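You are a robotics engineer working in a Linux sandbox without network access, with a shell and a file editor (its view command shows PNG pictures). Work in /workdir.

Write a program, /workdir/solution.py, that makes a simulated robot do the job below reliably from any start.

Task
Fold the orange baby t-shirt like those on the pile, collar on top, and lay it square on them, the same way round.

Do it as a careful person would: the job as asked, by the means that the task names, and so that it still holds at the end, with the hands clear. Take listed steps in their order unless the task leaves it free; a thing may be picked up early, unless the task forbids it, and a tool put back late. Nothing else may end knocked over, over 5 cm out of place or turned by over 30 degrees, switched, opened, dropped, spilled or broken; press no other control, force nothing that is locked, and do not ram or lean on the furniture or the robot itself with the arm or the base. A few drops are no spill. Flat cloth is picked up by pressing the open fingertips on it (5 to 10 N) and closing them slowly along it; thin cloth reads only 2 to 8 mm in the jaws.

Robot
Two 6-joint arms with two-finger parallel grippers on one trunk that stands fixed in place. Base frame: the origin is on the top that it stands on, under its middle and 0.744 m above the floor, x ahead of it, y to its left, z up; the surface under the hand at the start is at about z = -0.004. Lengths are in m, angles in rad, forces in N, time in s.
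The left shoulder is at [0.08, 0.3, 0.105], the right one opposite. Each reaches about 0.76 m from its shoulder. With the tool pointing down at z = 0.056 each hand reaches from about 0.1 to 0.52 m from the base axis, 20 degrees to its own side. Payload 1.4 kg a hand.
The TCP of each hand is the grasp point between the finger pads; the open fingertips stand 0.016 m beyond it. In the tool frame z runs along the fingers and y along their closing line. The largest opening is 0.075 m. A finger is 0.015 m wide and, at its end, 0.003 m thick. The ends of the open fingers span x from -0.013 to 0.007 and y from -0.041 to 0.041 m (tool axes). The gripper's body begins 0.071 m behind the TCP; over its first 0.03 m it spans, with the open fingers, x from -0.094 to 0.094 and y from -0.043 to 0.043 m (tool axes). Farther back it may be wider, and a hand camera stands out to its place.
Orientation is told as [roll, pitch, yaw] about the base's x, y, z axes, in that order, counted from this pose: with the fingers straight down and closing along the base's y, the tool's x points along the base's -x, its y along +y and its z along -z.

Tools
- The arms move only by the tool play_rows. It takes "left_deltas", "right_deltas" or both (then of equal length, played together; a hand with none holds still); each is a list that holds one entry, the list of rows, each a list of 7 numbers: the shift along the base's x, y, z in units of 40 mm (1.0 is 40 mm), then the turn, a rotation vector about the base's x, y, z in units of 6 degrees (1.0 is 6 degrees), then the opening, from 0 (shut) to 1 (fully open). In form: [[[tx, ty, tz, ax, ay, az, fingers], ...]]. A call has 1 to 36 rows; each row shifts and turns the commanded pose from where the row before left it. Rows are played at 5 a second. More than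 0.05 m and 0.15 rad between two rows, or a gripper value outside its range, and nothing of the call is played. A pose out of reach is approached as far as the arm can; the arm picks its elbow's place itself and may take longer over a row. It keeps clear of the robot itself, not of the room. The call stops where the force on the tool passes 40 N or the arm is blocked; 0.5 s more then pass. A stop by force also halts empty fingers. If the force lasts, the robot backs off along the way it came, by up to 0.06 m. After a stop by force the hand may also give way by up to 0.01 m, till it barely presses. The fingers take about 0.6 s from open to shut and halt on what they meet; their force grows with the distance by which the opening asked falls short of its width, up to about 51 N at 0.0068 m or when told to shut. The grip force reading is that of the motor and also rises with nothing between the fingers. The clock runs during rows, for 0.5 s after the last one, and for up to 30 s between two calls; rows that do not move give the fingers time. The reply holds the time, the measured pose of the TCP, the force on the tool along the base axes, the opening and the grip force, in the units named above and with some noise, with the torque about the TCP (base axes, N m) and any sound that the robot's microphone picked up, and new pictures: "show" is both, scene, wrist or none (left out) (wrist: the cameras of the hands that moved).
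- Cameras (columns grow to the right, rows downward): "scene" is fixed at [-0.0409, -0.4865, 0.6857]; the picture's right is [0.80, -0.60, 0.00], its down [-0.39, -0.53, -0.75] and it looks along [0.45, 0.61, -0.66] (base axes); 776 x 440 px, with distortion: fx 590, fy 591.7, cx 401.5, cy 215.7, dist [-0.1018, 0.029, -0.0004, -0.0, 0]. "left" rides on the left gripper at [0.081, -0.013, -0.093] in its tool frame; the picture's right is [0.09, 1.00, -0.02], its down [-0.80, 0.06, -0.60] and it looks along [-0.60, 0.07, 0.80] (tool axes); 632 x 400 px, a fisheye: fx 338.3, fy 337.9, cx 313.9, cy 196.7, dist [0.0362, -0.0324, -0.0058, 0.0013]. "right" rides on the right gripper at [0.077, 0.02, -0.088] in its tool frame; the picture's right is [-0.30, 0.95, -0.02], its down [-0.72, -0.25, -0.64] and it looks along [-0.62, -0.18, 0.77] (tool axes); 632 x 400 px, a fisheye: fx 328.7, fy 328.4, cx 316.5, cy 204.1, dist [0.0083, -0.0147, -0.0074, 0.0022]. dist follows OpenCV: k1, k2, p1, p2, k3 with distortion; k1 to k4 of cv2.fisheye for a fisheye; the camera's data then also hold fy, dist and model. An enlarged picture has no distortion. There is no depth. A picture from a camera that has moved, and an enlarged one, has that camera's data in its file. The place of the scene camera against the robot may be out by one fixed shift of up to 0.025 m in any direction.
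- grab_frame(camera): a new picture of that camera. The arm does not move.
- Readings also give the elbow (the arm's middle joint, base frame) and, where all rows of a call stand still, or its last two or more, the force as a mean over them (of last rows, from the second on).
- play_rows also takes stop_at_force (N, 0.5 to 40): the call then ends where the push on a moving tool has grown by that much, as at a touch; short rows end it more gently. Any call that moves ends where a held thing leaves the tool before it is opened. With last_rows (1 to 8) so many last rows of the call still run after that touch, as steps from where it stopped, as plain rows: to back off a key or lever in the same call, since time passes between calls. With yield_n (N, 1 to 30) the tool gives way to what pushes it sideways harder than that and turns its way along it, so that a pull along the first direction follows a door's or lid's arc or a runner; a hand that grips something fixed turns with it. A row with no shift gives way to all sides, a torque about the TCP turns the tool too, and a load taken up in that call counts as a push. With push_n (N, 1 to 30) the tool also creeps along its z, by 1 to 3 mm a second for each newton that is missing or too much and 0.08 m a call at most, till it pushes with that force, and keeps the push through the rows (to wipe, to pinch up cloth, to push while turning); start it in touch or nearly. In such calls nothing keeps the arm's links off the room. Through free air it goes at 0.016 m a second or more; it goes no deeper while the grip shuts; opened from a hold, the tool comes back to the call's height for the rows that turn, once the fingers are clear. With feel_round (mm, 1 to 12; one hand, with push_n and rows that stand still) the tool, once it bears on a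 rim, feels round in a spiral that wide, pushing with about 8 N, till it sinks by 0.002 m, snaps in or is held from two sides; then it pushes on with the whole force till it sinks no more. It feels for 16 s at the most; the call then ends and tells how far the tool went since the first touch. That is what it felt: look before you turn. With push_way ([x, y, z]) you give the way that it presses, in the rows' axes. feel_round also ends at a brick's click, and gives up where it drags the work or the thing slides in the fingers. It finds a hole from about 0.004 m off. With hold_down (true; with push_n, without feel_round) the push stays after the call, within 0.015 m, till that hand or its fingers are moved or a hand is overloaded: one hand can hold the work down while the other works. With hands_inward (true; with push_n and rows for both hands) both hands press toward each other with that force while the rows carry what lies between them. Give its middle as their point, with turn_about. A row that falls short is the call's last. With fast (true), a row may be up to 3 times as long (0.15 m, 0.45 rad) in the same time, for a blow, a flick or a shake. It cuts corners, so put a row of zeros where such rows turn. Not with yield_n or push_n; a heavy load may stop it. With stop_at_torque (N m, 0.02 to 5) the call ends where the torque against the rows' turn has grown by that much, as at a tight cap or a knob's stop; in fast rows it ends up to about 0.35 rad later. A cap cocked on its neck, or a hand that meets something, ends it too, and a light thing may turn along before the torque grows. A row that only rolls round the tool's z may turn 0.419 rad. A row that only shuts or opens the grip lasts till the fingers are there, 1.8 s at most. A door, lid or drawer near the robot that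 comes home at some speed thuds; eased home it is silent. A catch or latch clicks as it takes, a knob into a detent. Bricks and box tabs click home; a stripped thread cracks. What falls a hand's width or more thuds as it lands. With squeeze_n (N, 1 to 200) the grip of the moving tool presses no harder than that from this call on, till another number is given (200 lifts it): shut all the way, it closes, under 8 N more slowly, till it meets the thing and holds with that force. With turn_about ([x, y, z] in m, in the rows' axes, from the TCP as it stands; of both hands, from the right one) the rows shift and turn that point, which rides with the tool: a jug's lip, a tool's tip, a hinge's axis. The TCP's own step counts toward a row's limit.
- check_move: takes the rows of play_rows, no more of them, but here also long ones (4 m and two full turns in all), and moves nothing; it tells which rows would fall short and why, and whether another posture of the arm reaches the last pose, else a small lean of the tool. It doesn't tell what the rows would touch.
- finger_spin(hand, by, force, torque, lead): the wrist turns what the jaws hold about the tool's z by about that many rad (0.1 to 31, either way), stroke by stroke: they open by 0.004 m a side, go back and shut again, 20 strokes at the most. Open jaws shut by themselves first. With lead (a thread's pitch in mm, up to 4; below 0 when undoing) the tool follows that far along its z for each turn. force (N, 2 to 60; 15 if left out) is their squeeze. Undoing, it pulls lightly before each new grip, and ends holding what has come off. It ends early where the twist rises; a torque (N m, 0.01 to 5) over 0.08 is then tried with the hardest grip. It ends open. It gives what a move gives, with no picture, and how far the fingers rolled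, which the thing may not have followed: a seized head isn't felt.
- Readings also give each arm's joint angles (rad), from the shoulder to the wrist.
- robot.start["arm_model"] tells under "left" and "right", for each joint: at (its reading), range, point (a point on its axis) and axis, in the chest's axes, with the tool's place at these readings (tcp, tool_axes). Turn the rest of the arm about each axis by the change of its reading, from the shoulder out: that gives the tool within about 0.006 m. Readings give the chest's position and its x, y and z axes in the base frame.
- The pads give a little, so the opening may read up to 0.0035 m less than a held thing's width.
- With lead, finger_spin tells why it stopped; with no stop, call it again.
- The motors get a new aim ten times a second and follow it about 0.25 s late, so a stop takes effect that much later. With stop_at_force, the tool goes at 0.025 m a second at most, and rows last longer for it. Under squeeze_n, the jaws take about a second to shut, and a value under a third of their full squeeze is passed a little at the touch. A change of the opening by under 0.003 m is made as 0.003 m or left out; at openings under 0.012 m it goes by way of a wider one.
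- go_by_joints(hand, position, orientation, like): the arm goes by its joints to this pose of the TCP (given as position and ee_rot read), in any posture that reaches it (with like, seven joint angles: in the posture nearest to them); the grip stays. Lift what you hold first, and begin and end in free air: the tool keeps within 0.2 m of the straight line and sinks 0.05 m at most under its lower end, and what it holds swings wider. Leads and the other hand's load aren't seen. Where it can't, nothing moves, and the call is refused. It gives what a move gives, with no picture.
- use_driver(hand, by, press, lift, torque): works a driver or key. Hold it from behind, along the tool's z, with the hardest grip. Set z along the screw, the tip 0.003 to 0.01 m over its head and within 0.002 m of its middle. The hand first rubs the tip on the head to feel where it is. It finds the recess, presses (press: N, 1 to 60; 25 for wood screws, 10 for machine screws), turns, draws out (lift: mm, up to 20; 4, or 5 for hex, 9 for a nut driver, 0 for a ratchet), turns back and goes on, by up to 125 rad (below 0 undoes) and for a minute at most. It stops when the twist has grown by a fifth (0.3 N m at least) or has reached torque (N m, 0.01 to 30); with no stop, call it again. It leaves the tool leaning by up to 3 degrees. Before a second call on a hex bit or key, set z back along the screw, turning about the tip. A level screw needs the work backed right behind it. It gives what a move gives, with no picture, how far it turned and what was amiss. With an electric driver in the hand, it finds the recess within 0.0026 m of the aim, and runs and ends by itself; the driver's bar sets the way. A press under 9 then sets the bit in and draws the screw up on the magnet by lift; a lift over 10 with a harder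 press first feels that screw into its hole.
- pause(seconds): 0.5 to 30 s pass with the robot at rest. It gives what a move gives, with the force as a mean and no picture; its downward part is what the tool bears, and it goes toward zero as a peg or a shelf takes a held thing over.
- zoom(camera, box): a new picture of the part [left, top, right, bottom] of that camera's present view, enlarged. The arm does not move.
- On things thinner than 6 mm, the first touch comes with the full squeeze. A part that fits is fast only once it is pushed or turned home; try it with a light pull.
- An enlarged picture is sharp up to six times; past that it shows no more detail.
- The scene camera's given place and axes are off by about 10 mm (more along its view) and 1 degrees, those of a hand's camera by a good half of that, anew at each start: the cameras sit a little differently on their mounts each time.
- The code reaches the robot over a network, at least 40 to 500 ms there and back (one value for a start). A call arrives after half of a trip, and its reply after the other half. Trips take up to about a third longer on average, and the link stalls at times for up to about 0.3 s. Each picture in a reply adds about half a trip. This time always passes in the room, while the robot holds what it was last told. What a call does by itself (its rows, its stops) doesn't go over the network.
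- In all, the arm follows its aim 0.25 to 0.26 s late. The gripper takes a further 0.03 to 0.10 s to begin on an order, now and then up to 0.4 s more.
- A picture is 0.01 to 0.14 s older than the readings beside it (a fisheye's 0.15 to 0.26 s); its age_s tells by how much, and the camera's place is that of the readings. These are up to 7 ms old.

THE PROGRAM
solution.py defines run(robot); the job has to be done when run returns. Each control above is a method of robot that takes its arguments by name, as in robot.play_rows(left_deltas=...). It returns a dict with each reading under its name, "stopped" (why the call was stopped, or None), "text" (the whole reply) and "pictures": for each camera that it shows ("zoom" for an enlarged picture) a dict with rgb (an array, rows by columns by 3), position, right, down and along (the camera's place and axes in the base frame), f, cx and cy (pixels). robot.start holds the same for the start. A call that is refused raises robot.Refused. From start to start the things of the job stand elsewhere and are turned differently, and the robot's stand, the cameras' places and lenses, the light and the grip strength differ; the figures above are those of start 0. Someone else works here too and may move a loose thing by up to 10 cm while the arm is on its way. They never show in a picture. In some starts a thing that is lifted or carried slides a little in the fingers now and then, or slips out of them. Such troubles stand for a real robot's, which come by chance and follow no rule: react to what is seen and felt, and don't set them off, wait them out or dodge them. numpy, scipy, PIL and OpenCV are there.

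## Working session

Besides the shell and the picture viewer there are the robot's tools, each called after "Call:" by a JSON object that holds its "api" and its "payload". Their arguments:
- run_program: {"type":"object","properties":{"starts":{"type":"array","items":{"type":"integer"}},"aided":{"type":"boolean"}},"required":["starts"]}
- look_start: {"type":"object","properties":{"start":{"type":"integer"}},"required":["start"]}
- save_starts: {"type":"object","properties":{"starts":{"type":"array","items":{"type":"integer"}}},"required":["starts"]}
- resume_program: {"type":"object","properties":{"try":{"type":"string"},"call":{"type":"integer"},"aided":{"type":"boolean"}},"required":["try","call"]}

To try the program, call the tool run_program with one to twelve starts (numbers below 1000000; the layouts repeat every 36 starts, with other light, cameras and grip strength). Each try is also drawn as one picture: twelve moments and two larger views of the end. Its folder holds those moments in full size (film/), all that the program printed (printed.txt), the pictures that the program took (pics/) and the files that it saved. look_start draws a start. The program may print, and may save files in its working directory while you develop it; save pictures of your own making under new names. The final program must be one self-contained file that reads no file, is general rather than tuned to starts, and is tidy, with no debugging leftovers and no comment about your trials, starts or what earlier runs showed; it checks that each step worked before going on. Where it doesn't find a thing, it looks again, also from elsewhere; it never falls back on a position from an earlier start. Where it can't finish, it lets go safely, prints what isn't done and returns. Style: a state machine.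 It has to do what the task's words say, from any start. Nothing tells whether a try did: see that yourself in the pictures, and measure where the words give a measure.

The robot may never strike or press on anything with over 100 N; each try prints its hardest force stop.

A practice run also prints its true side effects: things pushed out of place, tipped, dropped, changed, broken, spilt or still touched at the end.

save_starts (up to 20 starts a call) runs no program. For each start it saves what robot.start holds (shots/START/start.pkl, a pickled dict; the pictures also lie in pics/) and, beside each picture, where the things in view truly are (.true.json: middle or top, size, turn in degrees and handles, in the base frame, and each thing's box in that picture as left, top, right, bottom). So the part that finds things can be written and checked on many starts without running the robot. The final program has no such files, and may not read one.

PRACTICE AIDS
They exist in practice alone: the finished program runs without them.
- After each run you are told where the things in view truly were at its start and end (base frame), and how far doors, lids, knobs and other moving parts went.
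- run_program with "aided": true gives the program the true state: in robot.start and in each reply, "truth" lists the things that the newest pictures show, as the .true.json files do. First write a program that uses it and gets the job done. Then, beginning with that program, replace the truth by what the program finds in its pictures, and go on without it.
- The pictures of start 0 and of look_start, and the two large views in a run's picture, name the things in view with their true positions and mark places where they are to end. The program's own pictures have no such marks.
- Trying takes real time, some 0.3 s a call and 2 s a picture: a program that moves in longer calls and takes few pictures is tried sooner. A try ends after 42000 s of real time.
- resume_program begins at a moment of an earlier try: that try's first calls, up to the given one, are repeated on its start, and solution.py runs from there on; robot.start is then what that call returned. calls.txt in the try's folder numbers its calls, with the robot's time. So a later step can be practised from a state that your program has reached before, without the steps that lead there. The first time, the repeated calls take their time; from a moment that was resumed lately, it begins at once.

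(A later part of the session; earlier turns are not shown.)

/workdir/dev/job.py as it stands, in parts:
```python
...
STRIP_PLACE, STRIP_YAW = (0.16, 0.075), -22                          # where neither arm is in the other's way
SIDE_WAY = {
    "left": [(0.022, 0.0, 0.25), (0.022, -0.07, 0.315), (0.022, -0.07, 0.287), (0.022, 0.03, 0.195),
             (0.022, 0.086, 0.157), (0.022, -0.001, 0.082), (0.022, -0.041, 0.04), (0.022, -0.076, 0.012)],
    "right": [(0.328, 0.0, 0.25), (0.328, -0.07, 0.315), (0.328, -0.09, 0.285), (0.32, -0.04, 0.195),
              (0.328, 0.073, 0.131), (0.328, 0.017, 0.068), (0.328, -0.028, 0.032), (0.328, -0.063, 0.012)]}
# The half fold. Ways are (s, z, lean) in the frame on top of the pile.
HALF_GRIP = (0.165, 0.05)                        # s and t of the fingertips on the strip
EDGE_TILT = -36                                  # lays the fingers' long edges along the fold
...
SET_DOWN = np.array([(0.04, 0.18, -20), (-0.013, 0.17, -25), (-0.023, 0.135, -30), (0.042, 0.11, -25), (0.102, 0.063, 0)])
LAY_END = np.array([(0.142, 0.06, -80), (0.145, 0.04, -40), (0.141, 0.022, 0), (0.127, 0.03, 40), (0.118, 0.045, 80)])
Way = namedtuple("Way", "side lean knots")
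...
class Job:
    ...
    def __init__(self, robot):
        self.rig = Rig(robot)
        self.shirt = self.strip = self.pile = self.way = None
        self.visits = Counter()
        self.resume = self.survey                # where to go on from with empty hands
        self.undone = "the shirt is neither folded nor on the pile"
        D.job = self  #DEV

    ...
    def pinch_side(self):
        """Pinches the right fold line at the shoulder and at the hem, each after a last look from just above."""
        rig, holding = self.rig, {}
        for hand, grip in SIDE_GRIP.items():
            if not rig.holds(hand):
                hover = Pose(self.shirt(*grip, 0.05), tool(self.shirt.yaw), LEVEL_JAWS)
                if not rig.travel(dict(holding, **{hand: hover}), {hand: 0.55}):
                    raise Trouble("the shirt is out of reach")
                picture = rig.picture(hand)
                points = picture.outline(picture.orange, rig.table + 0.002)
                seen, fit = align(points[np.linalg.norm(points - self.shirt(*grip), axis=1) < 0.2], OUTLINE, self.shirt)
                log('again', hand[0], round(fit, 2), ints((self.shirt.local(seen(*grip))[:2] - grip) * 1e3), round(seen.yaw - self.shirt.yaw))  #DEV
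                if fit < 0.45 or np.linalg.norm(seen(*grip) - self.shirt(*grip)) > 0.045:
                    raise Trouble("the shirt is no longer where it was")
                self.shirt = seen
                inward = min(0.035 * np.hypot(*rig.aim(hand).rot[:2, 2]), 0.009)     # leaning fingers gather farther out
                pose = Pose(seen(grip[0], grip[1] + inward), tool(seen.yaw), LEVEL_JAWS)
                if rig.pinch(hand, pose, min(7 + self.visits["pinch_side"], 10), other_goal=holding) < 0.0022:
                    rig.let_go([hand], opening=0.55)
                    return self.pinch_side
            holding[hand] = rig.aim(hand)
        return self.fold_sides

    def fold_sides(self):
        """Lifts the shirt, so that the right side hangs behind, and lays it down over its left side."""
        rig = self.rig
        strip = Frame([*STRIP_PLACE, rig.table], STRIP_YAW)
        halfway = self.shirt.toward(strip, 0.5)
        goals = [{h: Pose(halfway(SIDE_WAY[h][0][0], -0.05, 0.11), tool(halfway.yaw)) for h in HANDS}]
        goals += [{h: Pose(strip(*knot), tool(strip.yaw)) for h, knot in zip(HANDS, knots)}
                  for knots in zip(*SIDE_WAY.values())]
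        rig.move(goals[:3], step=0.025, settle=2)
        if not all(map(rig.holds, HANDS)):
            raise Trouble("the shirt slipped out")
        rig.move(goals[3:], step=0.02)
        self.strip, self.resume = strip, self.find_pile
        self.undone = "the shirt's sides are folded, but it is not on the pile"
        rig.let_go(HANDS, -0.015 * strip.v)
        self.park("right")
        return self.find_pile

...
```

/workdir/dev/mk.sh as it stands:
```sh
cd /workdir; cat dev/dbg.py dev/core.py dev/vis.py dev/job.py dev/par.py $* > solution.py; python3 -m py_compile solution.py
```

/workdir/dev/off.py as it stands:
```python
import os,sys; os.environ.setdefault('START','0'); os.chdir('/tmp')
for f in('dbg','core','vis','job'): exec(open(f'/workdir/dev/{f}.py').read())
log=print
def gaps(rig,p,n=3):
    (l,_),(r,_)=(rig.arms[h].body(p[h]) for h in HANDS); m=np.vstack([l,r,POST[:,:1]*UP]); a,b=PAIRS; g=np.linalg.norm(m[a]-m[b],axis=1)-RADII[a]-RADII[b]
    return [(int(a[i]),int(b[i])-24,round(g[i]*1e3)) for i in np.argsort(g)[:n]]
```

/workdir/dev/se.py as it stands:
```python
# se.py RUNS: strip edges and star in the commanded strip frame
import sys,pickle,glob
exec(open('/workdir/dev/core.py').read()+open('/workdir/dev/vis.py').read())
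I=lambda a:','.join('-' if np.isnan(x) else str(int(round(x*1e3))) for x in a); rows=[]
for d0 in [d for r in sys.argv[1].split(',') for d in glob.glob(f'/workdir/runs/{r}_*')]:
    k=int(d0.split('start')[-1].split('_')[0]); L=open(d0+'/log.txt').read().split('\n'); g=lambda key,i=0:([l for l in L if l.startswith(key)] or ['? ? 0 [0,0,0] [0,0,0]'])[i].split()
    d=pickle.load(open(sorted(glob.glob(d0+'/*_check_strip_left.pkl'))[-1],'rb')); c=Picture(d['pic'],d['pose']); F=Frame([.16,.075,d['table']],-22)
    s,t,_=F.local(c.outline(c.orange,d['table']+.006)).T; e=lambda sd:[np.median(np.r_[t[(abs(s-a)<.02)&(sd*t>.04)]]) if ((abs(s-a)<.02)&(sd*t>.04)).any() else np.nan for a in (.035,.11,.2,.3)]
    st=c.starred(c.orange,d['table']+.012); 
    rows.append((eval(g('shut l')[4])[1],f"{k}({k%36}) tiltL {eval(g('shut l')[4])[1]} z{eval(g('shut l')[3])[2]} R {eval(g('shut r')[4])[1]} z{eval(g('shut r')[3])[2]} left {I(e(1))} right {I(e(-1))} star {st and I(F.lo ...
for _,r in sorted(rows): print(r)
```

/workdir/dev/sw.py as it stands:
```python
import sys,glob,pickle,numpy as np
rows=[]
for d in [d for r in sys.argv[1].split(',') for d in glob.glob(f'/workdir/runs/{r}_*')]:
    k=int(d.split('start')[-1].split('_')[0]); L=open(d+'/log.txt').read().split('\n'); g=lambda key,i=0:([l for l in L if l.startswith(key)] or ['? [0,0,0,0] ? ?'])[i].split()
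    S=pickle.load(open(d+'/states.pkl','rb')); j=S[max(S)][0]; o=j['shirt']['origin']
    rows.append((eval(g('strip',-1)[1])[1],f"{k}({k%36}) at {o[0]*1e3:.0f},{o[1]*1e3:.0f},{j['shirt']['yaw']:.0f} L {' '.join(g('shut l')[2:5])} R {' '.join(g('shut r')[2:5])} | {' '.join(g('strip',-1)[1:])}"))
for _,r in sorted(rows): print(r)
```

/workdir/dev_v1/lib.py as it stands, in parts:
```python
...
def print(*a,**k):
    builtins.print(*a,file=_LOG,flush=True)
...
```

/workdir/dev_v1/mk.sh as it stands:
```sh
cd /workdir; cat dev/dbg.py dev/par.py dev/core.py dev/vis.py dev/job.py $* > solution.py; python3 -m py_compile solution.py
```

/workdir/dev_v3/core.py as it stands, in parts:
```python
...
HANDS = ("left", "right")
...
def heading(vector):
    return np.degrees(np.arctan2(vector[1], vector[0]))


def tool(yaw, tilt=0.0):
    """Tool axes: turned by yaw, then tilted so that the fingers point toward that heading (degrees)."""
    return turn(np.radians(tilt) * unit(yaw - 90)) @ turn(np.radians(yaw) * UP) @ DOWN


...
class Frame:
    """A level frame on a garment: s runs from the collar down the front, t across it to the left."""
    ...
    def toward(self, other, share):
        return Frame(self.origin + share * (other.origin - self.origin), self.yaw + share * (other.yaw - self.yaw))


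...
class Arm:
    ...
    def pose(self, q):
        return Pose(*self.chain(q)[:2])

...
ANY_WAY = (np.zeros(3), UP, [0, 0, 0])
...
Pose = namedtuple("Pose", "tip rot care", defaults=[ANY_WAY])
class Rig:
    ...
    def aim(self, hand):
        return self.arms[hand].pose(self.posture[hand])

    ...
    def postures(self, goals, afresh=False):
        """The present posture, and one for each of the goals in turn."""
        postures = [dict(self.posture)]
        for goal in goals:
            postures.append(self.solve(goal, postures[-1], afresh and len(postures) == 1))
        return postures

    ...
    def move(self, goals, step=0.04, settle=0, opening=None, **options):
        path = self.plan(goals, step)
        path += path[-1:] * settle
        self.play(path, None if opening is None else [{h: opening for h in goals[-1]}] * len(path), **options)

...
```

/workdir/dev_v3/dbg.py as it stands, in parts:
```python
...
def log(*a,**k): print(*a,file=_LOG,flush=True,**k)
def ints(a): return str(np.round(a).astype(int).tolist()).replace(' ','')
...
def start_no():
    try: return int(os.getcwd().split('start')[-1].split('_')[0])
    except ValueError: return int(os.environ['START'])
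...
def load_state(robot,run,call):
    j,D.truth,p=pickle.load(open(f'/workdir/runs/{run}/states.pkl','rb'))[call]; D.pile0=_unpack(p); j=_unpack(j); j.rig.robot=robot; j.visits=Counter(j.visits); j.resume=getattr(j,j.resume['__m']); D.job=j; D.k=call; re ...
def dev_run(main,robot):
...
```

Call:
{"api": "run_program", "payload": {"starts": [300,302,304,311,305,323,336,338,340,347,341,359], "aided": true}}

```text
start 300: the program ran to its end; ended at 130 s after 81 calls; force stops 0; side effects: none; picture: runs/047_start300/film.png
truly, at the start (base frame, m): orange baby t-shirt middle [0.292, -0.086, -0.007], its own corners (two of the hem, then the upper outer ends) [[0.48, -0.213, -0.007], [0.468, 0.056, -0.005], [0.196, 0.119, -0.007], [0.214, -0.298, -0.006]], the middle of its top edge [0.131, -0.093, -0.008], 100% lying open; folded blue baby t-shirt middle [0.269, 0.312, 0.041], turned 64.0 degrees
truly, at the end (base frame, m): orange baby t-shirt middle [0.274, 0.312, 0.063], its own corners (two of the hem, then the upper outer ends) [[0.195, 0.301, 0.065], [0.24, 0.392, 0.063], [0.24, 0.38, 0.066], [0.236, 0.343, 0.063]], the middle of its top edge [0.187, 0.335, 0.052], 33% lying open
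The shirt is folded and lies on the pile.

start 302: the program ran to its end; ended at 149 s after 84 calls; force stops 0; side effects: none; picture: runs/047_start302/film.png
truly, at the start (base frame, m): orange baby t-shirt middle [0.248, 0.08, -0.006], its own corners (two of the hem, then the upper outer ends) [[0.4, -0.088, -0.006], [0.453, 0.176, -0.004], [0.204, 0.302, -0.005], [0.121, -0.108, -0.005]], the middle of its top edge [0.09, 0.112, -0.006], 100% lying open; folded blue baby t-shirt middle [0.266, 0.434, 0.042], turned 81.0 degrees; folded yellow baby t-shirt middle [0.262, 0.432, 0.022], turned 82.0 degrees; folded green baby t-shirt middle [0.269, 0.439, 0.002], turned 80.0 degrees
truly, at the end (base frame, m): orange baby t-shirt middle [0.262, 0.445, 0.067], its own corners (two of the hem, then the upper outer ends) [[0.181, 0.435, 0.066], [0.2, 0.481, 0.064], [0.225, 0.451, 0.06], [0.233, 0.491, 0.077]], the middle of its top edge [0.175, 0.451, 0.057], 27% lying open; folded blue baby t-shirt middle [0.266, 0.434, 0.042], turned 81.0 degrees; folded yellow baby t-shirt middle [0.262, 0.432, 0.022], turned 82.0 degrees
The shirt is folded and lies on the pile.

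start 304: the program ran to its end; ended at 158 s after 81 calls; force stops 0; side effects: none; picture: runs/047_start304/film.png
truly, at the start (base frame, m): orange baby t-shirt middle [0.243, 0.023, -0.002], its own corners (two of the hem, then the upper outer ends) [[0.369, -0.165, -0.002], [0.46, 0.088, 0.0], [0.231, 0.249, -0.001], [0.09, -0.144, -0.001]], the middle of its top edge [0.092, 0.077, -0.003], 100% lying open; folded blue baby t-shirt middle [0.258, 0.385, 0.046], turned 50.0 degrees; folded yellow baby t-shirt middle [0.254, 0.383, 0.026], turned 51.0 degrees; folded green baby t-shirt middle [0.262, 0.383, 0.006], turned 48.0 degrees
truly, at the end (base frame, m): orange baby t-shirt middle [0.26, 0.395, 0.067], its own corners (two of the hem, then the upper outer ends) [[0.18, 0.427, 0.06], [0.217, 0.468, 0.059], [0.245, 0.454, 0.065], [0.22, 0.431, 0.069]], the middle of its top edge [0.185, 0.434, 0.065], 31% lying open; folded blue baby t-shirt middle [0.269, 0.375, 0.046], turned 47.0 degrees; folded yellow baby t-shirt middle [0.254, 0.383, 0.026], turned 51.0 degrees; folded green baby t-shirt middle [0.262, 0.383, 0.006], turned 48.0 degrees
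The shirt is folded and lies on the pile.

start 311: the program ran to its end; ended at 156 s after 81 calls; force stops 0; side effects: none; picture: runs/047_start311/film.png
truly, at the start (base frame, m): orange baby t-shirt middle [0.258, 0.063, 0.002], its own corners (two of the hem, then the upper outer ends) [[0.417, -0.098, 0.002], [0.458, 0.168, 0.004], [0.203, 0.282, 0.003], [0.139, -0.131, 0.003]], the middle of its top edge [0.099, 0.087, 0.001], 100% lying open; folded blue baby t-shirt middle [0.303, 0.398, 0.05], turned 86.0 degrees; folded yellow baby t-shirt middle [0.296, 0.392, 0.03], turned 87.0 degrees; folded green baby t-shirt middle [0.303, 0.399, 0.01], turned 85.0 degrees
truly, at the end (base frame, m): orange baby t-shirt middle [0.305, 0.395, 0.073], its own corners (two of the hem, then the upper outer ends) [[0.231, 0.37, 0.07], [0.226, 0.424, 0.072], [0.268, 0.37, 0.073], [0.261, 0.429, 0.076]], the middle of its top edge [0.214, 0.392, 0.069], 29% lying open; folded blue baby t-shirt middle [0.303, 0.398, 0.05], turned 86.0 degrees; folded yellow baby t-shirt middle [0.296, 0.392, 0.03], turned 87.0 degrees; folded green baby t-shirt middle [0.303, 0.399, 0.01], turned 85.0 degrees
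The shirt is folded and lies on the pile.

start 305: the program ran to its end; ended at 147 s after 84 calls; force stops 0; side effects: none; picture: runs/047_start305/film.png
truly, at the start (base frame, m): orange baby t-shirt middle [0.353, 0.083, -0.006], its own corners (two of the hem, then the upper outer ends) [[0.53, -0.058, -0.006], [0.539, 0.211, -0.004], [0.272, 0.295, -0.005], [0.258, -0.123, -0.005]], the middle of its top edge [0.192, 0.088, -0.007], 100% lying open; folded blue baby t-shirt middle [0.381, 0.434, 0.042], turned 83.0 degrees; folded yellow baby t-shirt middle [0.377, 0.432, 0.022], turned 84.0 degrees; folded green baby t-shirt middle [0.383, 0.439, 0.002], turned 82.0 degrees
truly, at the end (base frame, m): orange baby t-shirt middle [0.392, 0.436, 0.065], its own corners (two of the hem, then the upper outer ends) [[0.323, 0.426, 0.062], [0.313, 0.483, 0.061], [0.395, 0.407, 0.06], [0.349, 0.471, 0.067]], the middle of its top edge [0.303, 0.447, 0.055], 27% lying open; folded blue baby t-shirt middle [0.381, 0.434, 0.042], turned 83.0 degrees; folded yellow baby t-shirt middle [0.377, 0.432, 0.022], turned 84.0 degrees; folded green baby t-shirt middle [0.383, 0.439, 0.002], turned 82.0 degrees
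The shirt is folded and lies on the pile.

start 323: the program ran to its end; ended at 133 s after 81 calls; force stops 0; side effects: none; picture: runs/047_start323/film.png
truly, at the start (base frame, m): orange baby t-shirt middle [0.265, 0.006, 0.001], its own corners (two of the hem, then the upper outer ends) [[0.433, -0.146, 0.001], [0.459, 0.122, 0.003], [0.198, 0.222, 0.002], [0.158, -0.194, 0.002]], the middle of its top edge [0.105, 0.021, 0.001], 100% lying open; folded blue baby t-shirt middle [0.301, 0.403, 0.049], turned 95.0 degrees; folded yellow baby t-shirt middle [0.296, 0.393, 0.029], turned 96.0 degrees; folded green baby t-shirt middle [0.301, 0.4, 0.009], turned 94.0 degrees
truly, at the end (base frame, m): orange baby t-shirt middle [0.311, 0.396, 0.073], its own corners (two of the hem, then the upper outer ends) [[0.242, 0.359, 0.074], [0.229, 0.401, 0.072], [0.308, 0.355, 0.069], [0.262, 0.424, 0.076]], the middle of its top edge [0.221, 0.39, 0.069], 28% lying open; folded blue baby t-shirt middle [0.301, 0.403, 0.049], turned 95.0 degrees
The shirt is folded and lies on the pile.

start 336: the program ran to its end; ended at 138 s after 81 calls; force stops 0; side effects: none; picture: runs/047_start336/film.png
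truly, at the start (base frame, m): orange baby t-shirt middle [0.292, -0.086, -0.007], its own corners (two of the hem, then the upper outer ends) [[0.48, -0.213, -0.007], [0.468, 0.056, -0.005], [0.196, 0.119, -0.007], [0.214, -0.298, -0.006]], the middle of its top edge [0.131, -0.093, -0.008], 100% lying open; folded blue baby t-shirt middle [0.269, 0.312, 0.041], turned 64.0 degrees; folded yellow baby t-shirt middle [0.266, 0.318, 0.021], turned 65.0 degrees; folded green baby t-shirt middle [0.273, 0.319, 0.0], turned 62.0 degrees
truly, at the end (base frame, m): orange baby t-shirt middle [0.277, 0.309, 0.065], its own corners (two of the hem, then the upper outer ends) [[0.2, 0.31, 0.06], [0.244, 0.368, 0.061], [0.25, 0.379, 0.062], [0.248, 0.357, 0.063]], the middle of its top edge [0.187, 0.322, 0.053], 32% lying open; folded blue baby t-shirt middle [0.269, 0.312, 0.041], turned 64.0 degrees; folded yellow baby t-shirt middle [0.266, 0.318, 0.021], turned 65.0 degrees; folded green baby t-shirt middle [0.273, 0.319, 0.0], turned 62.0 degrees
The shirt is folded and lies on the pile.

start 338: the program ran to its end; ended at 143 s after 81 calls; force stops 0; side effects: none; picture: runs/047_start338/film.png
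truly, at the start (base frame, m): orange baby t-shirt middle [0.248, 0.08, -0.006], its own corners (two of the hem, then the upper outer ends) [[0.4, -0.088, -0.006], [0.453, 0.176, -0.004], [0.204, 0.302, -0.005], [0.121, -0.108, -0.005]], the middle of its top edge [0.09, 0.112, -0.006], 100% lying open; folded blue baby t-shirt middle [0.266, 0.434, 0.042], turned 81.0 degrees; folded yellow baby t-shirt middle [0.262, 0.432, 0.022], turned 82.0 degrees; folded green baby t-shirt middle [0.269, 0.439, 0.002], turned 80.0 degrees
truly, at the end (base frame, m): orange baby t-shirt middle [0.266, 0.439, 0.065], its own corners (two of the hem, then the upper outer ends) [[0.182, 0.418, 0.061], [0.193, 0.485, 0.062], [0.22, 0.466, 0.058], [0.23, 0.471, 0.066]], the middle of its top edge [0.179, 0.434, 0.06], 29% lying open; folded yellow baby t-shirt middle [0.262, 0.432, 0.022], turned 82.0 degrees
The shirt is folded and lies on the pile.

start 340: the program ran to its end; ended at 167 s after 81 calls; force stops 0; side effects: none; picture: runs/047_start340/film.png
truly, at the start (base frame, m): orange baby t-shirt middle [0.243, 0.023, -0.002], its own corners (two of the hem, then the upper outer ends) [[0.369, -0.165, -0.002], [0.46, 0.088, 0.0], [0.231, 0.249, -0.001], [0.09, -0.144, -0.001]], the middle of its top edge [0.092, 0.077, -0.003], 100% lying open; folded blue baby t-shirt middle [0.258, 0.385, 0.046], turned 50.0 degrees; folded yellow baby t-shirt middle [0.254, 0.383, 0.026], turned 51.0 degrees; folded green baby t-shirt middle [0.262, 0.383, 0.006], turned 48.0 degrees
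truly, at the end (base frame, m): orange baby t-shirt middle [0.258, 0.393, 0.067], its own corners (two of the hem, then the upper outer ends) [[0.14, 0.405, 0.068], [0.239, 0.517, 0.048], [0.242, 0.382, 0.062], [0.251, 0.432, 0.069]], the middle of its top edge [0.193, 0.433, 0.063], 33% lying open; folded yellow baby t-shirt middle [0.254, 0.383, 0.026], turned 51.0 degrees
The shirt is folded and lies on the pile.

start 347: the program ran to its end; ended at 162 s after 81 calls; force stops 0; side effects: none; picture: runs/047_start347/film.png
truly, at the start (base frame, m): orange baby t-shirt middle [0.258, 0.063, 0.002], its own corners (two of the hem, then the upper outer ends) [[0.417, -0.098, 0.002], [0.458, 0.168, 0.004], [0.203, 0.282, 0.003], [0.139, -0.131, 0.003]], the middle of its top edge [0.099, 0.087, 0.001], 100% lying open; folded blue baby t-shirt middle [0.303, 0.398, 0.05], turned 86.0 degrees; folded yellow baby t-shirt middle [0.296, 0.392, 0.03], turned 87.0 degrees; folded green baby t-shirt middle [0.303, 0.399, 0.01], turned 85.0 degrees
truly, at the end (base frame, m): orange baby t-shirt middle [0.306, 0.398, 0.073], its own corners (two of the hem, then the upper outer ends) [[0.227, 0.366, 0.07], [0.223, 0.429, 0.07], [0.296, 0.363, 0.074], [0.28, 0.43, 0.073]], the middle of its top edge [0.22, 0.398, 0.067], 28% lying open; folded blue baby t-shirt middle [0.303, 0.398, 0.05], turned 86.0 degrees; folded yellow baby t-shirt middle [0.296, 0.392, 0.03], turned 87.0 degrees; folded green baby t-shirt middle [0.303, 0.399, 0.01], turned 85.0 degrees
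The shirt is folded and lies on the pile.

start 341: the program ran to its end; ended at 158 s after 84 calls; force stops 0; side effects: none; picture: runs/047_start341/film.png
truly, at the start (base frame, m): orange baby t-shirt middle [0.353, 0.083, -0.006], its own corners (two of the hem, then the upper outer ends) [[0.53, -0.058, -0.006], [0.539, 0.211, -0.004], [0.272, 0.295, -0.005], [0.258, -0.123, -0.005]], the middle of its top edge [0.192, 0.088, -0.007], 100% lying open; folded blue baby t-shirt middle [0.381, 0.434, 0.042], turned 83.0 degrees; folded yellow baby t-shirt middle [0.377, 0.432, 0.022], turned 84.0 degrees; folded green baby t-shirt middle [0.383, 0.439, 0.002], turned 82.0 degrees
truly, at the end (base frame, m): orange baby t-shirt middle [0.394, 0.433, 0.065], its own corners (two of the hem, then the upper outer ends) [[0.318, 0.426, 0.063], [0.311, 0.482, 0.062], [0.397, 0.383, 0.063], [0.351, 0.477, 0.066]], the middle of its top edge [0.305, 0.443, 0.059], 27% lying open; folded blue baby t-shirt middle [0.381, 0.434, 0.042], turned 83.0 degrees; folded yellow baby t-shirt middle [0.377, 0.432, 0.022], turned 84.0 degrees; folded green baby t-shirt middle [0.383, 0.439, 0.002], turned 82.0 degrees
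The shirt is folded and lies on the pile.

start 359: the program ran to its end; ended at 137 s after 81 calls; force stops 0; side effects: none; picture: runs/047_start359/film.png
truly, at the start (base frame, m): orange baby t-shirt middle [0.265, 0.006, 0.001], its own corners (two of the hem, then the upper outer ends) [[0.433, -0.146, 0.001], [0.459, 0.122, 0.003], [0.198, 0.222, 0.002], [0.158, -0.194, 0.002]], the middle of its top edge [0.105, 0.021, 0.001], 100% lying open; folded blue baby t-shirt middle [0.301, 0.403, 0.049], turned 95.0 degrees; folded yellow baby t-shirt middle [0.296, 0.393, 0.029], turned 96.0 degrees; folded green baby t-shirt middle [0.301, 0.4, 0.009], turned 94.0 degrees
truly, at the end (base frame, m): orange baby t-shirt middle [0.312, 0.402, 0.072], its own corners (two of the hem, then the upper outer ends) [[0.242, 0.359, 0.068], [0.227, 0.409, 0.067], [0.307, 0.357, 0.073], [0.262, 0.426, 0.074]], the middle of its top edge [0.223, 0.402, 0.069], 28% lying open; folded blue baby t-shirt middle [0.301, 0.403, 0.049], turned 95.0 degrees
The shirt is folded and lies on the pile.
```

```bash
cd /workdir && python3 dev/ev.py 047 6 215; python3 dev/sw.py 047; python3 dev/se.py 047
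```

```text
300(12) 1 0 t 102 179,162,139 w 15.3 seen [-6,16,-4,7] | hem -62,-42 -61,59 sl -56,48 -43,13 n -84,-15 c 4,2 top 37 pe [-9,-6,2,1]
302(14) 1 0 d 87 142,136,127 w 6.7 seen [9,-10,-7,-2] | hem -84,-12 -73,36 sl -43,10 -42,51 n -93,3 c -6,10 top 39 pe [-19,1,3,0]
304(16) 1 0 d 87 167,154,136 w 7.1 seen [9,14,-7,15] | hem -101,-23 -101,33 sl -71,41 -74,8 n -102,-14 c -20,8 top 40 pe [1,-1,-5,1] blue[15,4,0,-3]
305(17) 1 0 d 87 156,148,138 w 7.0 seen [0,2,-1,-5] | hem -57,-15 -73,40 sl 17,-25 -36,33 n -79,3 c 11,3 top 32 pe [-3,0,-4,0]
311(23) 1 0 d 87 160,149,134 w 6.6 seen [6,11,-1,-5] | hem -70,-33 -79,21 sl -33,-30 -44,28 n -88,-12 c 2,-3 top 35 pe [0,4,-11,2]
323(35) 1 0 d 87 151,141,127 w 6.0 seen [-6,8,5,-14] | hem -63,-39 -72,4 sl 3,-48 -37,24 n -81,-6 c 9,-8 top 34 pe [-11,0,-6,0]
336(12) 1 0 t 102 169,154,134 w 6.8 seen [-9,11,2,15] | hem -61,-32 -47,39 sl -46,52 -39,31 n -78,-27 c 9,1 top 34 pe [-8,-5,-6,0]
338(14) 1 0 d 87 161,152,141 w 6.6 seen [3,2,-4,7] | hem -80,-29 -80,39 sl -50,24 -41,31 n -86,-14 c -1,5 top 43 pe [-18,1,-2,1]
340(16) 1 0 d 87 168,160,148 w 7.3 seen [9,8,-13,7] | hem -103,-61 -99,89 sl -10,-13 -36,32 n -81,-5 c -5,6 top 33 pe [0,-1,-8,0]
341(17) 1 0 d 87 154,147,137 w 6.6 seen [-3,5,2,-5] | hem -62,-16 -75,39 sl 22,-49 -35,39 n -77,0 c 13,1 top 34 pe [-3,2,-3,0]
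347(23) 1 0 d 87 157,147,134 w 7.0 seen [3,5,-1,-5] | hem -74,-37 -82,25 sl -5,-35 -25,30 n -83,-6 c 3,0 top 34 pe [1,3,-7,1]
359(35) 1 0 d 87 150,145,138 w 6.7 seen [-3,5,2,-8] | hem -63,-39 -73,12 sl 2,-46 -37,26 n -78,6 c 11,-2 top 38 pe [-7,1,-5,0]
302(14) at 69,106,-10 L 3.5 [3,0,-4] [0,20,0] R 6.3 [-4,-3,-2] [0,2,0] | [331,142,136,127] [[344,-12],[335,2],[110,13],[78,42],[9,5]]
359(35) at 82,14,-6 L 3.2 [1,1,1] [0,-1,0] R 3.8 [-3,-1,-3] [0,-5,0] | [334,150,145,138] [[334,-12],[339,9],[108,-33],[61,38],[4,13]]
323(35) at 83,17,-5 L 3.4 [2,3,7] [0,-1,0] R 2.7 [-3,-1,-7] [0,-6,0] | [333,151,141,127] [[337,-7],[336,1],[104,-41],[65,29],[5,3]]
341(17) at 178,75,-1 L 3.3 [1,1,2] [0,-1,0] R 5.3 [-3,-2,0] [0,-18,-1] | [338,154,147,137] [[326,-7],[333,39],[108,-44],[49,43],[2,0]]
305(17) at 181,74,-1 L 3.5 [3,-1,2] [0,-1,0] R 3.1 [-5,-3,5] [0,-18,-1] | [331,156,148,138] [[324,-14],[334,12],[112,-28],[51,25],[0,5]]
347(23) at 92,85,-7 L 3.5 [3,-2,-3] [0,14,0] R 3.5 [1,1,-2] [0,-1,0] | [334,157,147,134] [[322,-20],[325,3],[106,-22],[65,15],[-7,-7]]
311(23) at 94,81,-6 L 3.7 [1,-2,4] [0,14,0] R 4.2 [0,1,6] [0,-1,0] | [334,160,149,134] [[325,-25],[321,-10],[86,-45],[57,20],[-7,-13]]
338(14) at 66,106,-10 L 3.5 [0,1,1] [0,24,0] R 3.5 [-5,-2,5] [0,1,0] | [326,161,152,141] [[342,-21],[337,19],[103,-11],[87,26],[7,-9]]
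304(16) at 75,70,-19 L 3.4 [4,-4,-3] [0,19,0] R 2.8 [-2,0,-2] [0,5,0] | [337,167,154,136] [[333,-17],[327,8],[99,-14],[65,25],[0,-3]]
340(16) at 71,64,-18 L 3.3 [1,-1,2] [0,21,0] R 4.4 [3,-1,-1] [0,7,1] | [333,168,160,148] [[333,-28],[332,21],[94,-29],[65,31],[0,-3]]
336(12) at 97,-89,2 L 3.3 [-1,7,2] [-1,31,0] R 2.9 [-2,0,-2] [-1,-7,1] | [332,169,154,134] [[339,-2],[330,12],[107,15],[74,44],[11,-17]]
300(12) at 96,-96,3 L 3.2 [-1,4,-4] [0,31,-1] R 3.6 [-4,-2,-8] [-1,-7,1] | [333,179,162,139] [[336,-4],[332,15],[106,0],[84,26],[9,-8]]
305(17) tiltL -1 z2 R -18 z5 left 53,62,62,58 right -96,-59,-83,-81 star None
323(35) tiltL -1 z7 R -6 z-7 left 49,57,60,49 right -,-62,-80,-79 star None
341(17) tiltL -1 z2 R -18 z0 left 52,60,62,51 right -97,-89,-84,-84 star 117,-18
359(35) tiltL -1 z1 R -5 z-3 left 54,58,57,54 right -93,-89,-84,-84 star 115,-13
311(23) tiltL 14 z4 R -1 z6 left 63,68,66,55 right -91,-84,-78,-78 star 114,-15
347(23) tiltL 14 z-3 R -1 z-2 left 51,61,59,53 right -96,-90,-84,-83 star 113,-23
304(16) tiltL 19 z-3 R 5 z-2 left 55,64,61,54 right -104,-94,-89,-81 star 114,-24
302(14) tiltL 20 z-4 R 2 z-2 left 43,52,53,57 right -95,-56,-80,-73 star None
340(16) tiltL 21 z2 R 7 z-1 left 58,66,70,63 right -106,-95,-88,-82 star 111,-22
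338(14) tiltL 24 z1 R 1 z5 left 59,65,63,57 right -89,-58,-87,-84 star None
300(12) tiltL 31 z-4 R -7 z-8 left 59,67,62,48 right -,-65,-93,-85 star None
336(12) tiltL 31 z2 R -7 z-2 left 60,64,60,46 right -108,-94,-88,-85 star 113,-32
```

View /workdir/dev/m.png

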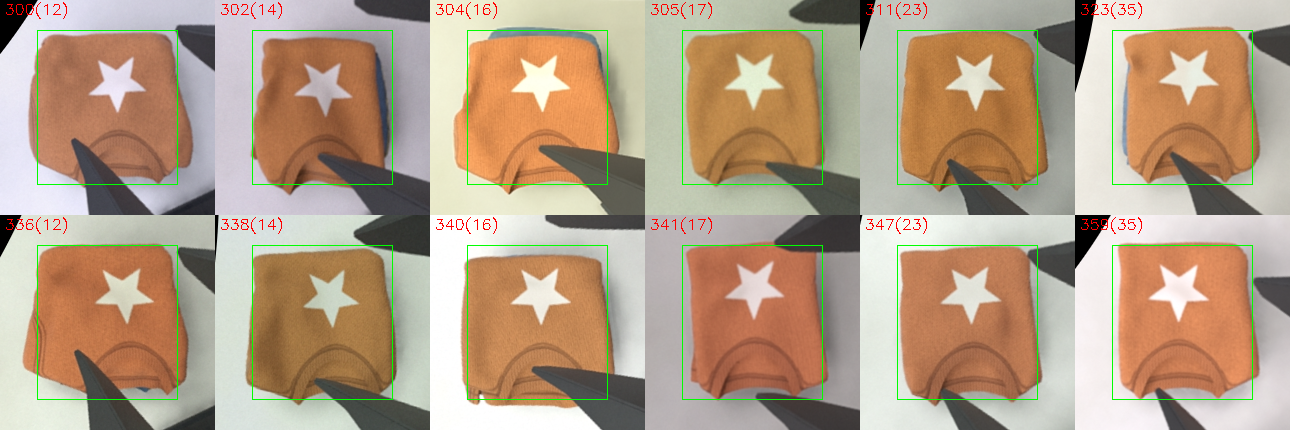

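```bash
cd /workdir && cp dev_v3/job.py dev/job.py && ls runs/047_start336/film | tr '\n' ' '; grep -n -A7 'shut r' runs/047_start336/log.txt | cut -c1-110; grep -n -A7 'shut r' runs/047_start338/log.txt | cut -c1-110;  ls runs/047_start338/film | tr '\n' ' '; cat dev/mont.py
```

```text
00_0s.png 01_13s.png 02_24s.png 03_38s.png 04_51s.png 05_62s.png 06_69s.png 07_83s.png 08_100s.png 09_112s.png 10_125s.png 11_138s.png 26:shut r 2.9 [-2,0,-2] [-1,-7,1] F 6
27-   . 42 57.0 ('l', [0, 2, 2], 1, 3.3) ('r', [-1, -1, -3], -1, 2.9)
28-   . 43 62.1 ('l', [12, 0, -2], -4, 3.3) ('r', [-5, 8, -4], 2, 2.9)
29-   . 44 68.6 ('l', [1, 4, 2], -1, 3.3) ('r', [-11, 5, -5], 0, 2.9)
30-   . 45 74.5 ('l', [0, 2, 1], 0, 15.2) ('r', [-6, 4, -7], 0, 14.7)
31-   . 46 76.0 ('l', [3, 2, -12], -1, 15.2) ('r', [-3, 3, -15], 0, 14.7)
32-   . 48 78.2 ('l', [2, 5, -11], -2, 15.2) ('r', [0, 4, 1], 1, 14.7)
33-   . 50 83.4 ('l', [0, 5, -4], 0, 75.0) ('r', [0, 4, 1], 2, 14.7)
26:shut r 3.5 [-5,-2,5] [0,1,0] F 8
27-   . 42 58.1 ('l', [0, 0, 1], 0, 3.5) ('r', [-4, -3, -7], 0, 3.5)
28-   . 43 62.6 ('l', [13, 0, -1], -2, 3.5) ('r', [-7, 5, -7], 2, 3.5)
29-   . 44 69.3 ('l', [1, 5, 2], -1, 3.5) ('r', [-12, 5, -7], 1, 3.5)
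30-   . 45 75.3 ('l', [0, 3, 1], 0, 15.6) ('r', [-9, 5, -9], 0, 15.2)
31-   . 46 76.8 ('l', [3, 2, -11], -1, 15.6) ('r', [-1, 1, -16], -2, 15.2)
32-   . 48 79.2 ('l', [2, 4, -10], 0, 15.6) ('r', [5, 4, 0], 1, 15.2)
33-   . 50 84.6 ('l', [1, 5, -3], 1, 74.9) ('r', [4, 4, 0], 2, 15.2)
00_0s.png 01_13s.png 02_25s.png 03_39s.png 04_52s.png 05_63s.png 06_69s.png 07_85s.png 08_103s.png 09_115s.png 10_129s.png 11_143s.png import sys,cv2,numpy as np,glob
# mont.py out cols width files...
out,cols,w=sys.argv[1],int(sys.argv[2]),int(sys.argv[3])
ims=[]
for f in sys.argv[4:]:
    im=cv2.imread(f); s=w/im.shape[1]; im=cv2.resize(im,(w,int(im.shape[0]*s)),interpolation=cv2.INTER_AREA)
    cv2.putText(im,(f.split('start')[-1].split('/')[0]+' '+f.split('/')[-1][:-4]),(4,14),0,0.5,(0,255,255),1); ims.append(im)
h=max(i.shape[0] for i in ims)
ims=[np.pad(i,((0,h-i.shape[0]),(0,0),(0,0))) for i in ims]
while len(ims)%cols: ims.append(np.zeros_like(ims[0]))
cv2.imwrite(out,np.vstack([np.hstack(ims[i:i+cols]) for i in range(0,len(ims),cols)]))
```

```bash
cd /workdir && python3 dev/mont.py dev/m.png 3 480 runs/047_start{336,338}/film/0[456]*
```

```text
(no output)
```

View /workdir/dev/m.png

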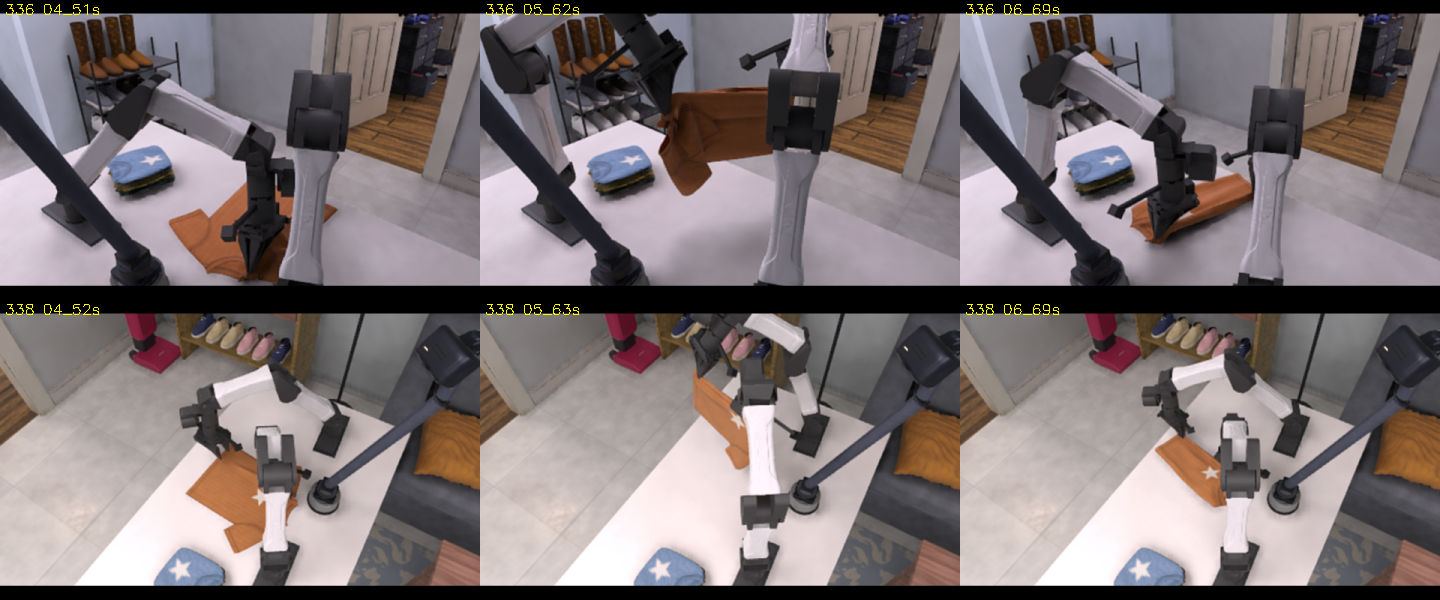

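```bash
cd /workdir && cat > /tmp/a.py <<'E'
exec(open('/workdir/dev/off.py').read())
class R: start=pickle.load(open('/workdir/shots/12/start.pkl','rb'))
for lean,care in ((0,ANY_WAY),(-15,ANY_WAY),(-30,ANY_WAY),(0,(np.zeros(3),np.array([1.,0,0]),[1,1,1])),(-15,(np.zeros(3),np.array([1.,0,0]),[1,1,1])),(-30,(np.zeros(3),np.array([1.,0,0]),[1,1,1]))):
    j=load_state(R,'047_start336',42); rig=j.rig; strip=Frame([*STRIP_PLACE,rig.table],STRIP_YAW); hw=j.shirt.toward(strip,.5); T={'left':lean,'right':0}
    goals=[{h:Pose(hw(SIDE_WAY[h][0][0],-.05,.11),tool(hw.yaw,T[h]),care) for h in HANDS}]+[{h:Pose(strip(*k),tool(strip.yaw,T[h]),care) for h,k in zip(HANDS,ks)} for ks in zip(*SIDE_WAY.values())]
    P=rig.postures(goals)
    for h in HANDS:
        o=[]
        for p,g in zip(P[1:],goals):
            tip,rot,_=rig.arms[h].pose(p[h]); x=-rot[:,0]; z=rot[:,2]; o.append(ints([np.degrees(np.arcsin(x[2])),heading(x)-strip.yaw,np.degrees(np.arcsin(rot[2,1])),np.linalg.norm(tip-g[h].tip)*1e3]))
        if h=='left' or lean==0: print(lean,care[2][0],h[0],*o)
E
python3 /tmp/a.py
```

```text
0 0 l [1,15,-12,0] [15,2,-13,0] [19,6,-24,0] [16,4,-20,0] [6,0,-4,0] [0,0,0,0] [0,0,0,0] [0,0,0,0] [0,0,0,0]
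0 0 r [6,10,10,0] [15,-7,24,0] [21,-9,27,0] [19,-6,22,0] [10,-2,13,0] [11,-5,19,0] [4,-1,5,0] [0,0,0,0] [0,0,0,0]
-15 0 l [-14,14,-5,0] [10,5,-19,0] [9,9,-32,0] [7,7,-28,0] [2,2,-10,0] [-4,0,-4,0] [-12,0,0,0] [-15,0,0,0] [-15,0,0,0]
-30 0 l [-17,13,-2,0] [4,8,-25,0] [-3,12,-38,0] [-4,10,-34,0] [-2,4,-16,0] [-6,2,-8,0] [-20,-2,5,0] [-20,-1,2,0] [-22,-1,3,0]
0 1 l [0,13,-15,0] [4,2,-29,0] [3,2,-40,0] [2,2,-33,0] [2,0,-11,0] [0,0,0,0] [0,0,0,0] [0,0,0,0] [0,0,0,0]
0 1 r [0,12,10,0] [2,-2,34,0] [2,-2,43,0] [2,-2,37,0] [1,-1,20,0] [1,-1,26,0] [0,0,7,0] [0,0,0,0] [0,0,0,0]
-15 1 l [-13,13,-12,0] [-9,6,-44,0] [-12,3,-48,0] [-12,3,-43,0] [-9,4,-30,0] [-8,2,-17,0] [-14,0,3,0] [-15,0,0,0] [-15,0,0,0]
-30 1 l [-28,15,-30,0] [-24,10,-50,0] [-28,4,-48,0] [-27,4,-45,0] [-21,10,-42,0] [-15,10,-30,0] [-30,1,-31,0] [-30,1,-31,0] [-29,2,-32,0]
```

```bash
cd /workdir && python3 - <<'E'
p='/workdir/dev/job.py'; s=open(p).read()
old=s[s.index("        goals = [{h: Pose(halfway"):s.index("        rig.move(goals[:3]")]
new='''        goals = [{h: Pose(halfway(SIDE_WAY[h][0][0], -0.05, 0.11), tool(halfway.yaw, self.tilts[h])) for h in HANDS}]
        goals += [{h: Pose(strip(*knot), tool(strip.yaw, self.tilts[h])) for h, knot in zip(HANDS, knots)}
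                  for knots in zip(*SIDE_WAY.values())]
'''
s=s.replace(old,new)
s=s.replace('''            holding[hand] = rig.aim(hand)
''','''                self.tilts[hand] = -np.degrees(np.arcsin(rig.aim(hand).rot[2, 0]))
                if hand in UPRIGHT: self.tilts[hand] = 0  #DEV
            holding[hand] = rig.aim(hand)
''')
s=s.replace('''        self.visits = Counter()
''','''        self.tilts = {}                          # of the side pinches; they are kept, so as not to twist the cloth
        self.visits = Counter()
''')
s=s.replace("HALF_GRIP = (0.165, 0.05) ","HALF_GRIP = (0.163, 0.043)").replace("(0.127, 0.03, 40), (0.118, 0.045, 80)","(0.131, 0.03, 40), (0.116, 0.045, 80)")
open(p,'w').write(s)
E
cat > dev/par.py <<'E'
UPRIGHT=()
_V={"UPRIGHT=('right',)":range(396,432)}
for _v,_ks in _V.items():
    if start_no() in _ks: exec(_v); log(_v)
main=run
def run(robot): dev_run(main,robot)
E
bash dev/mk.sh
```

```text
(no output)
```

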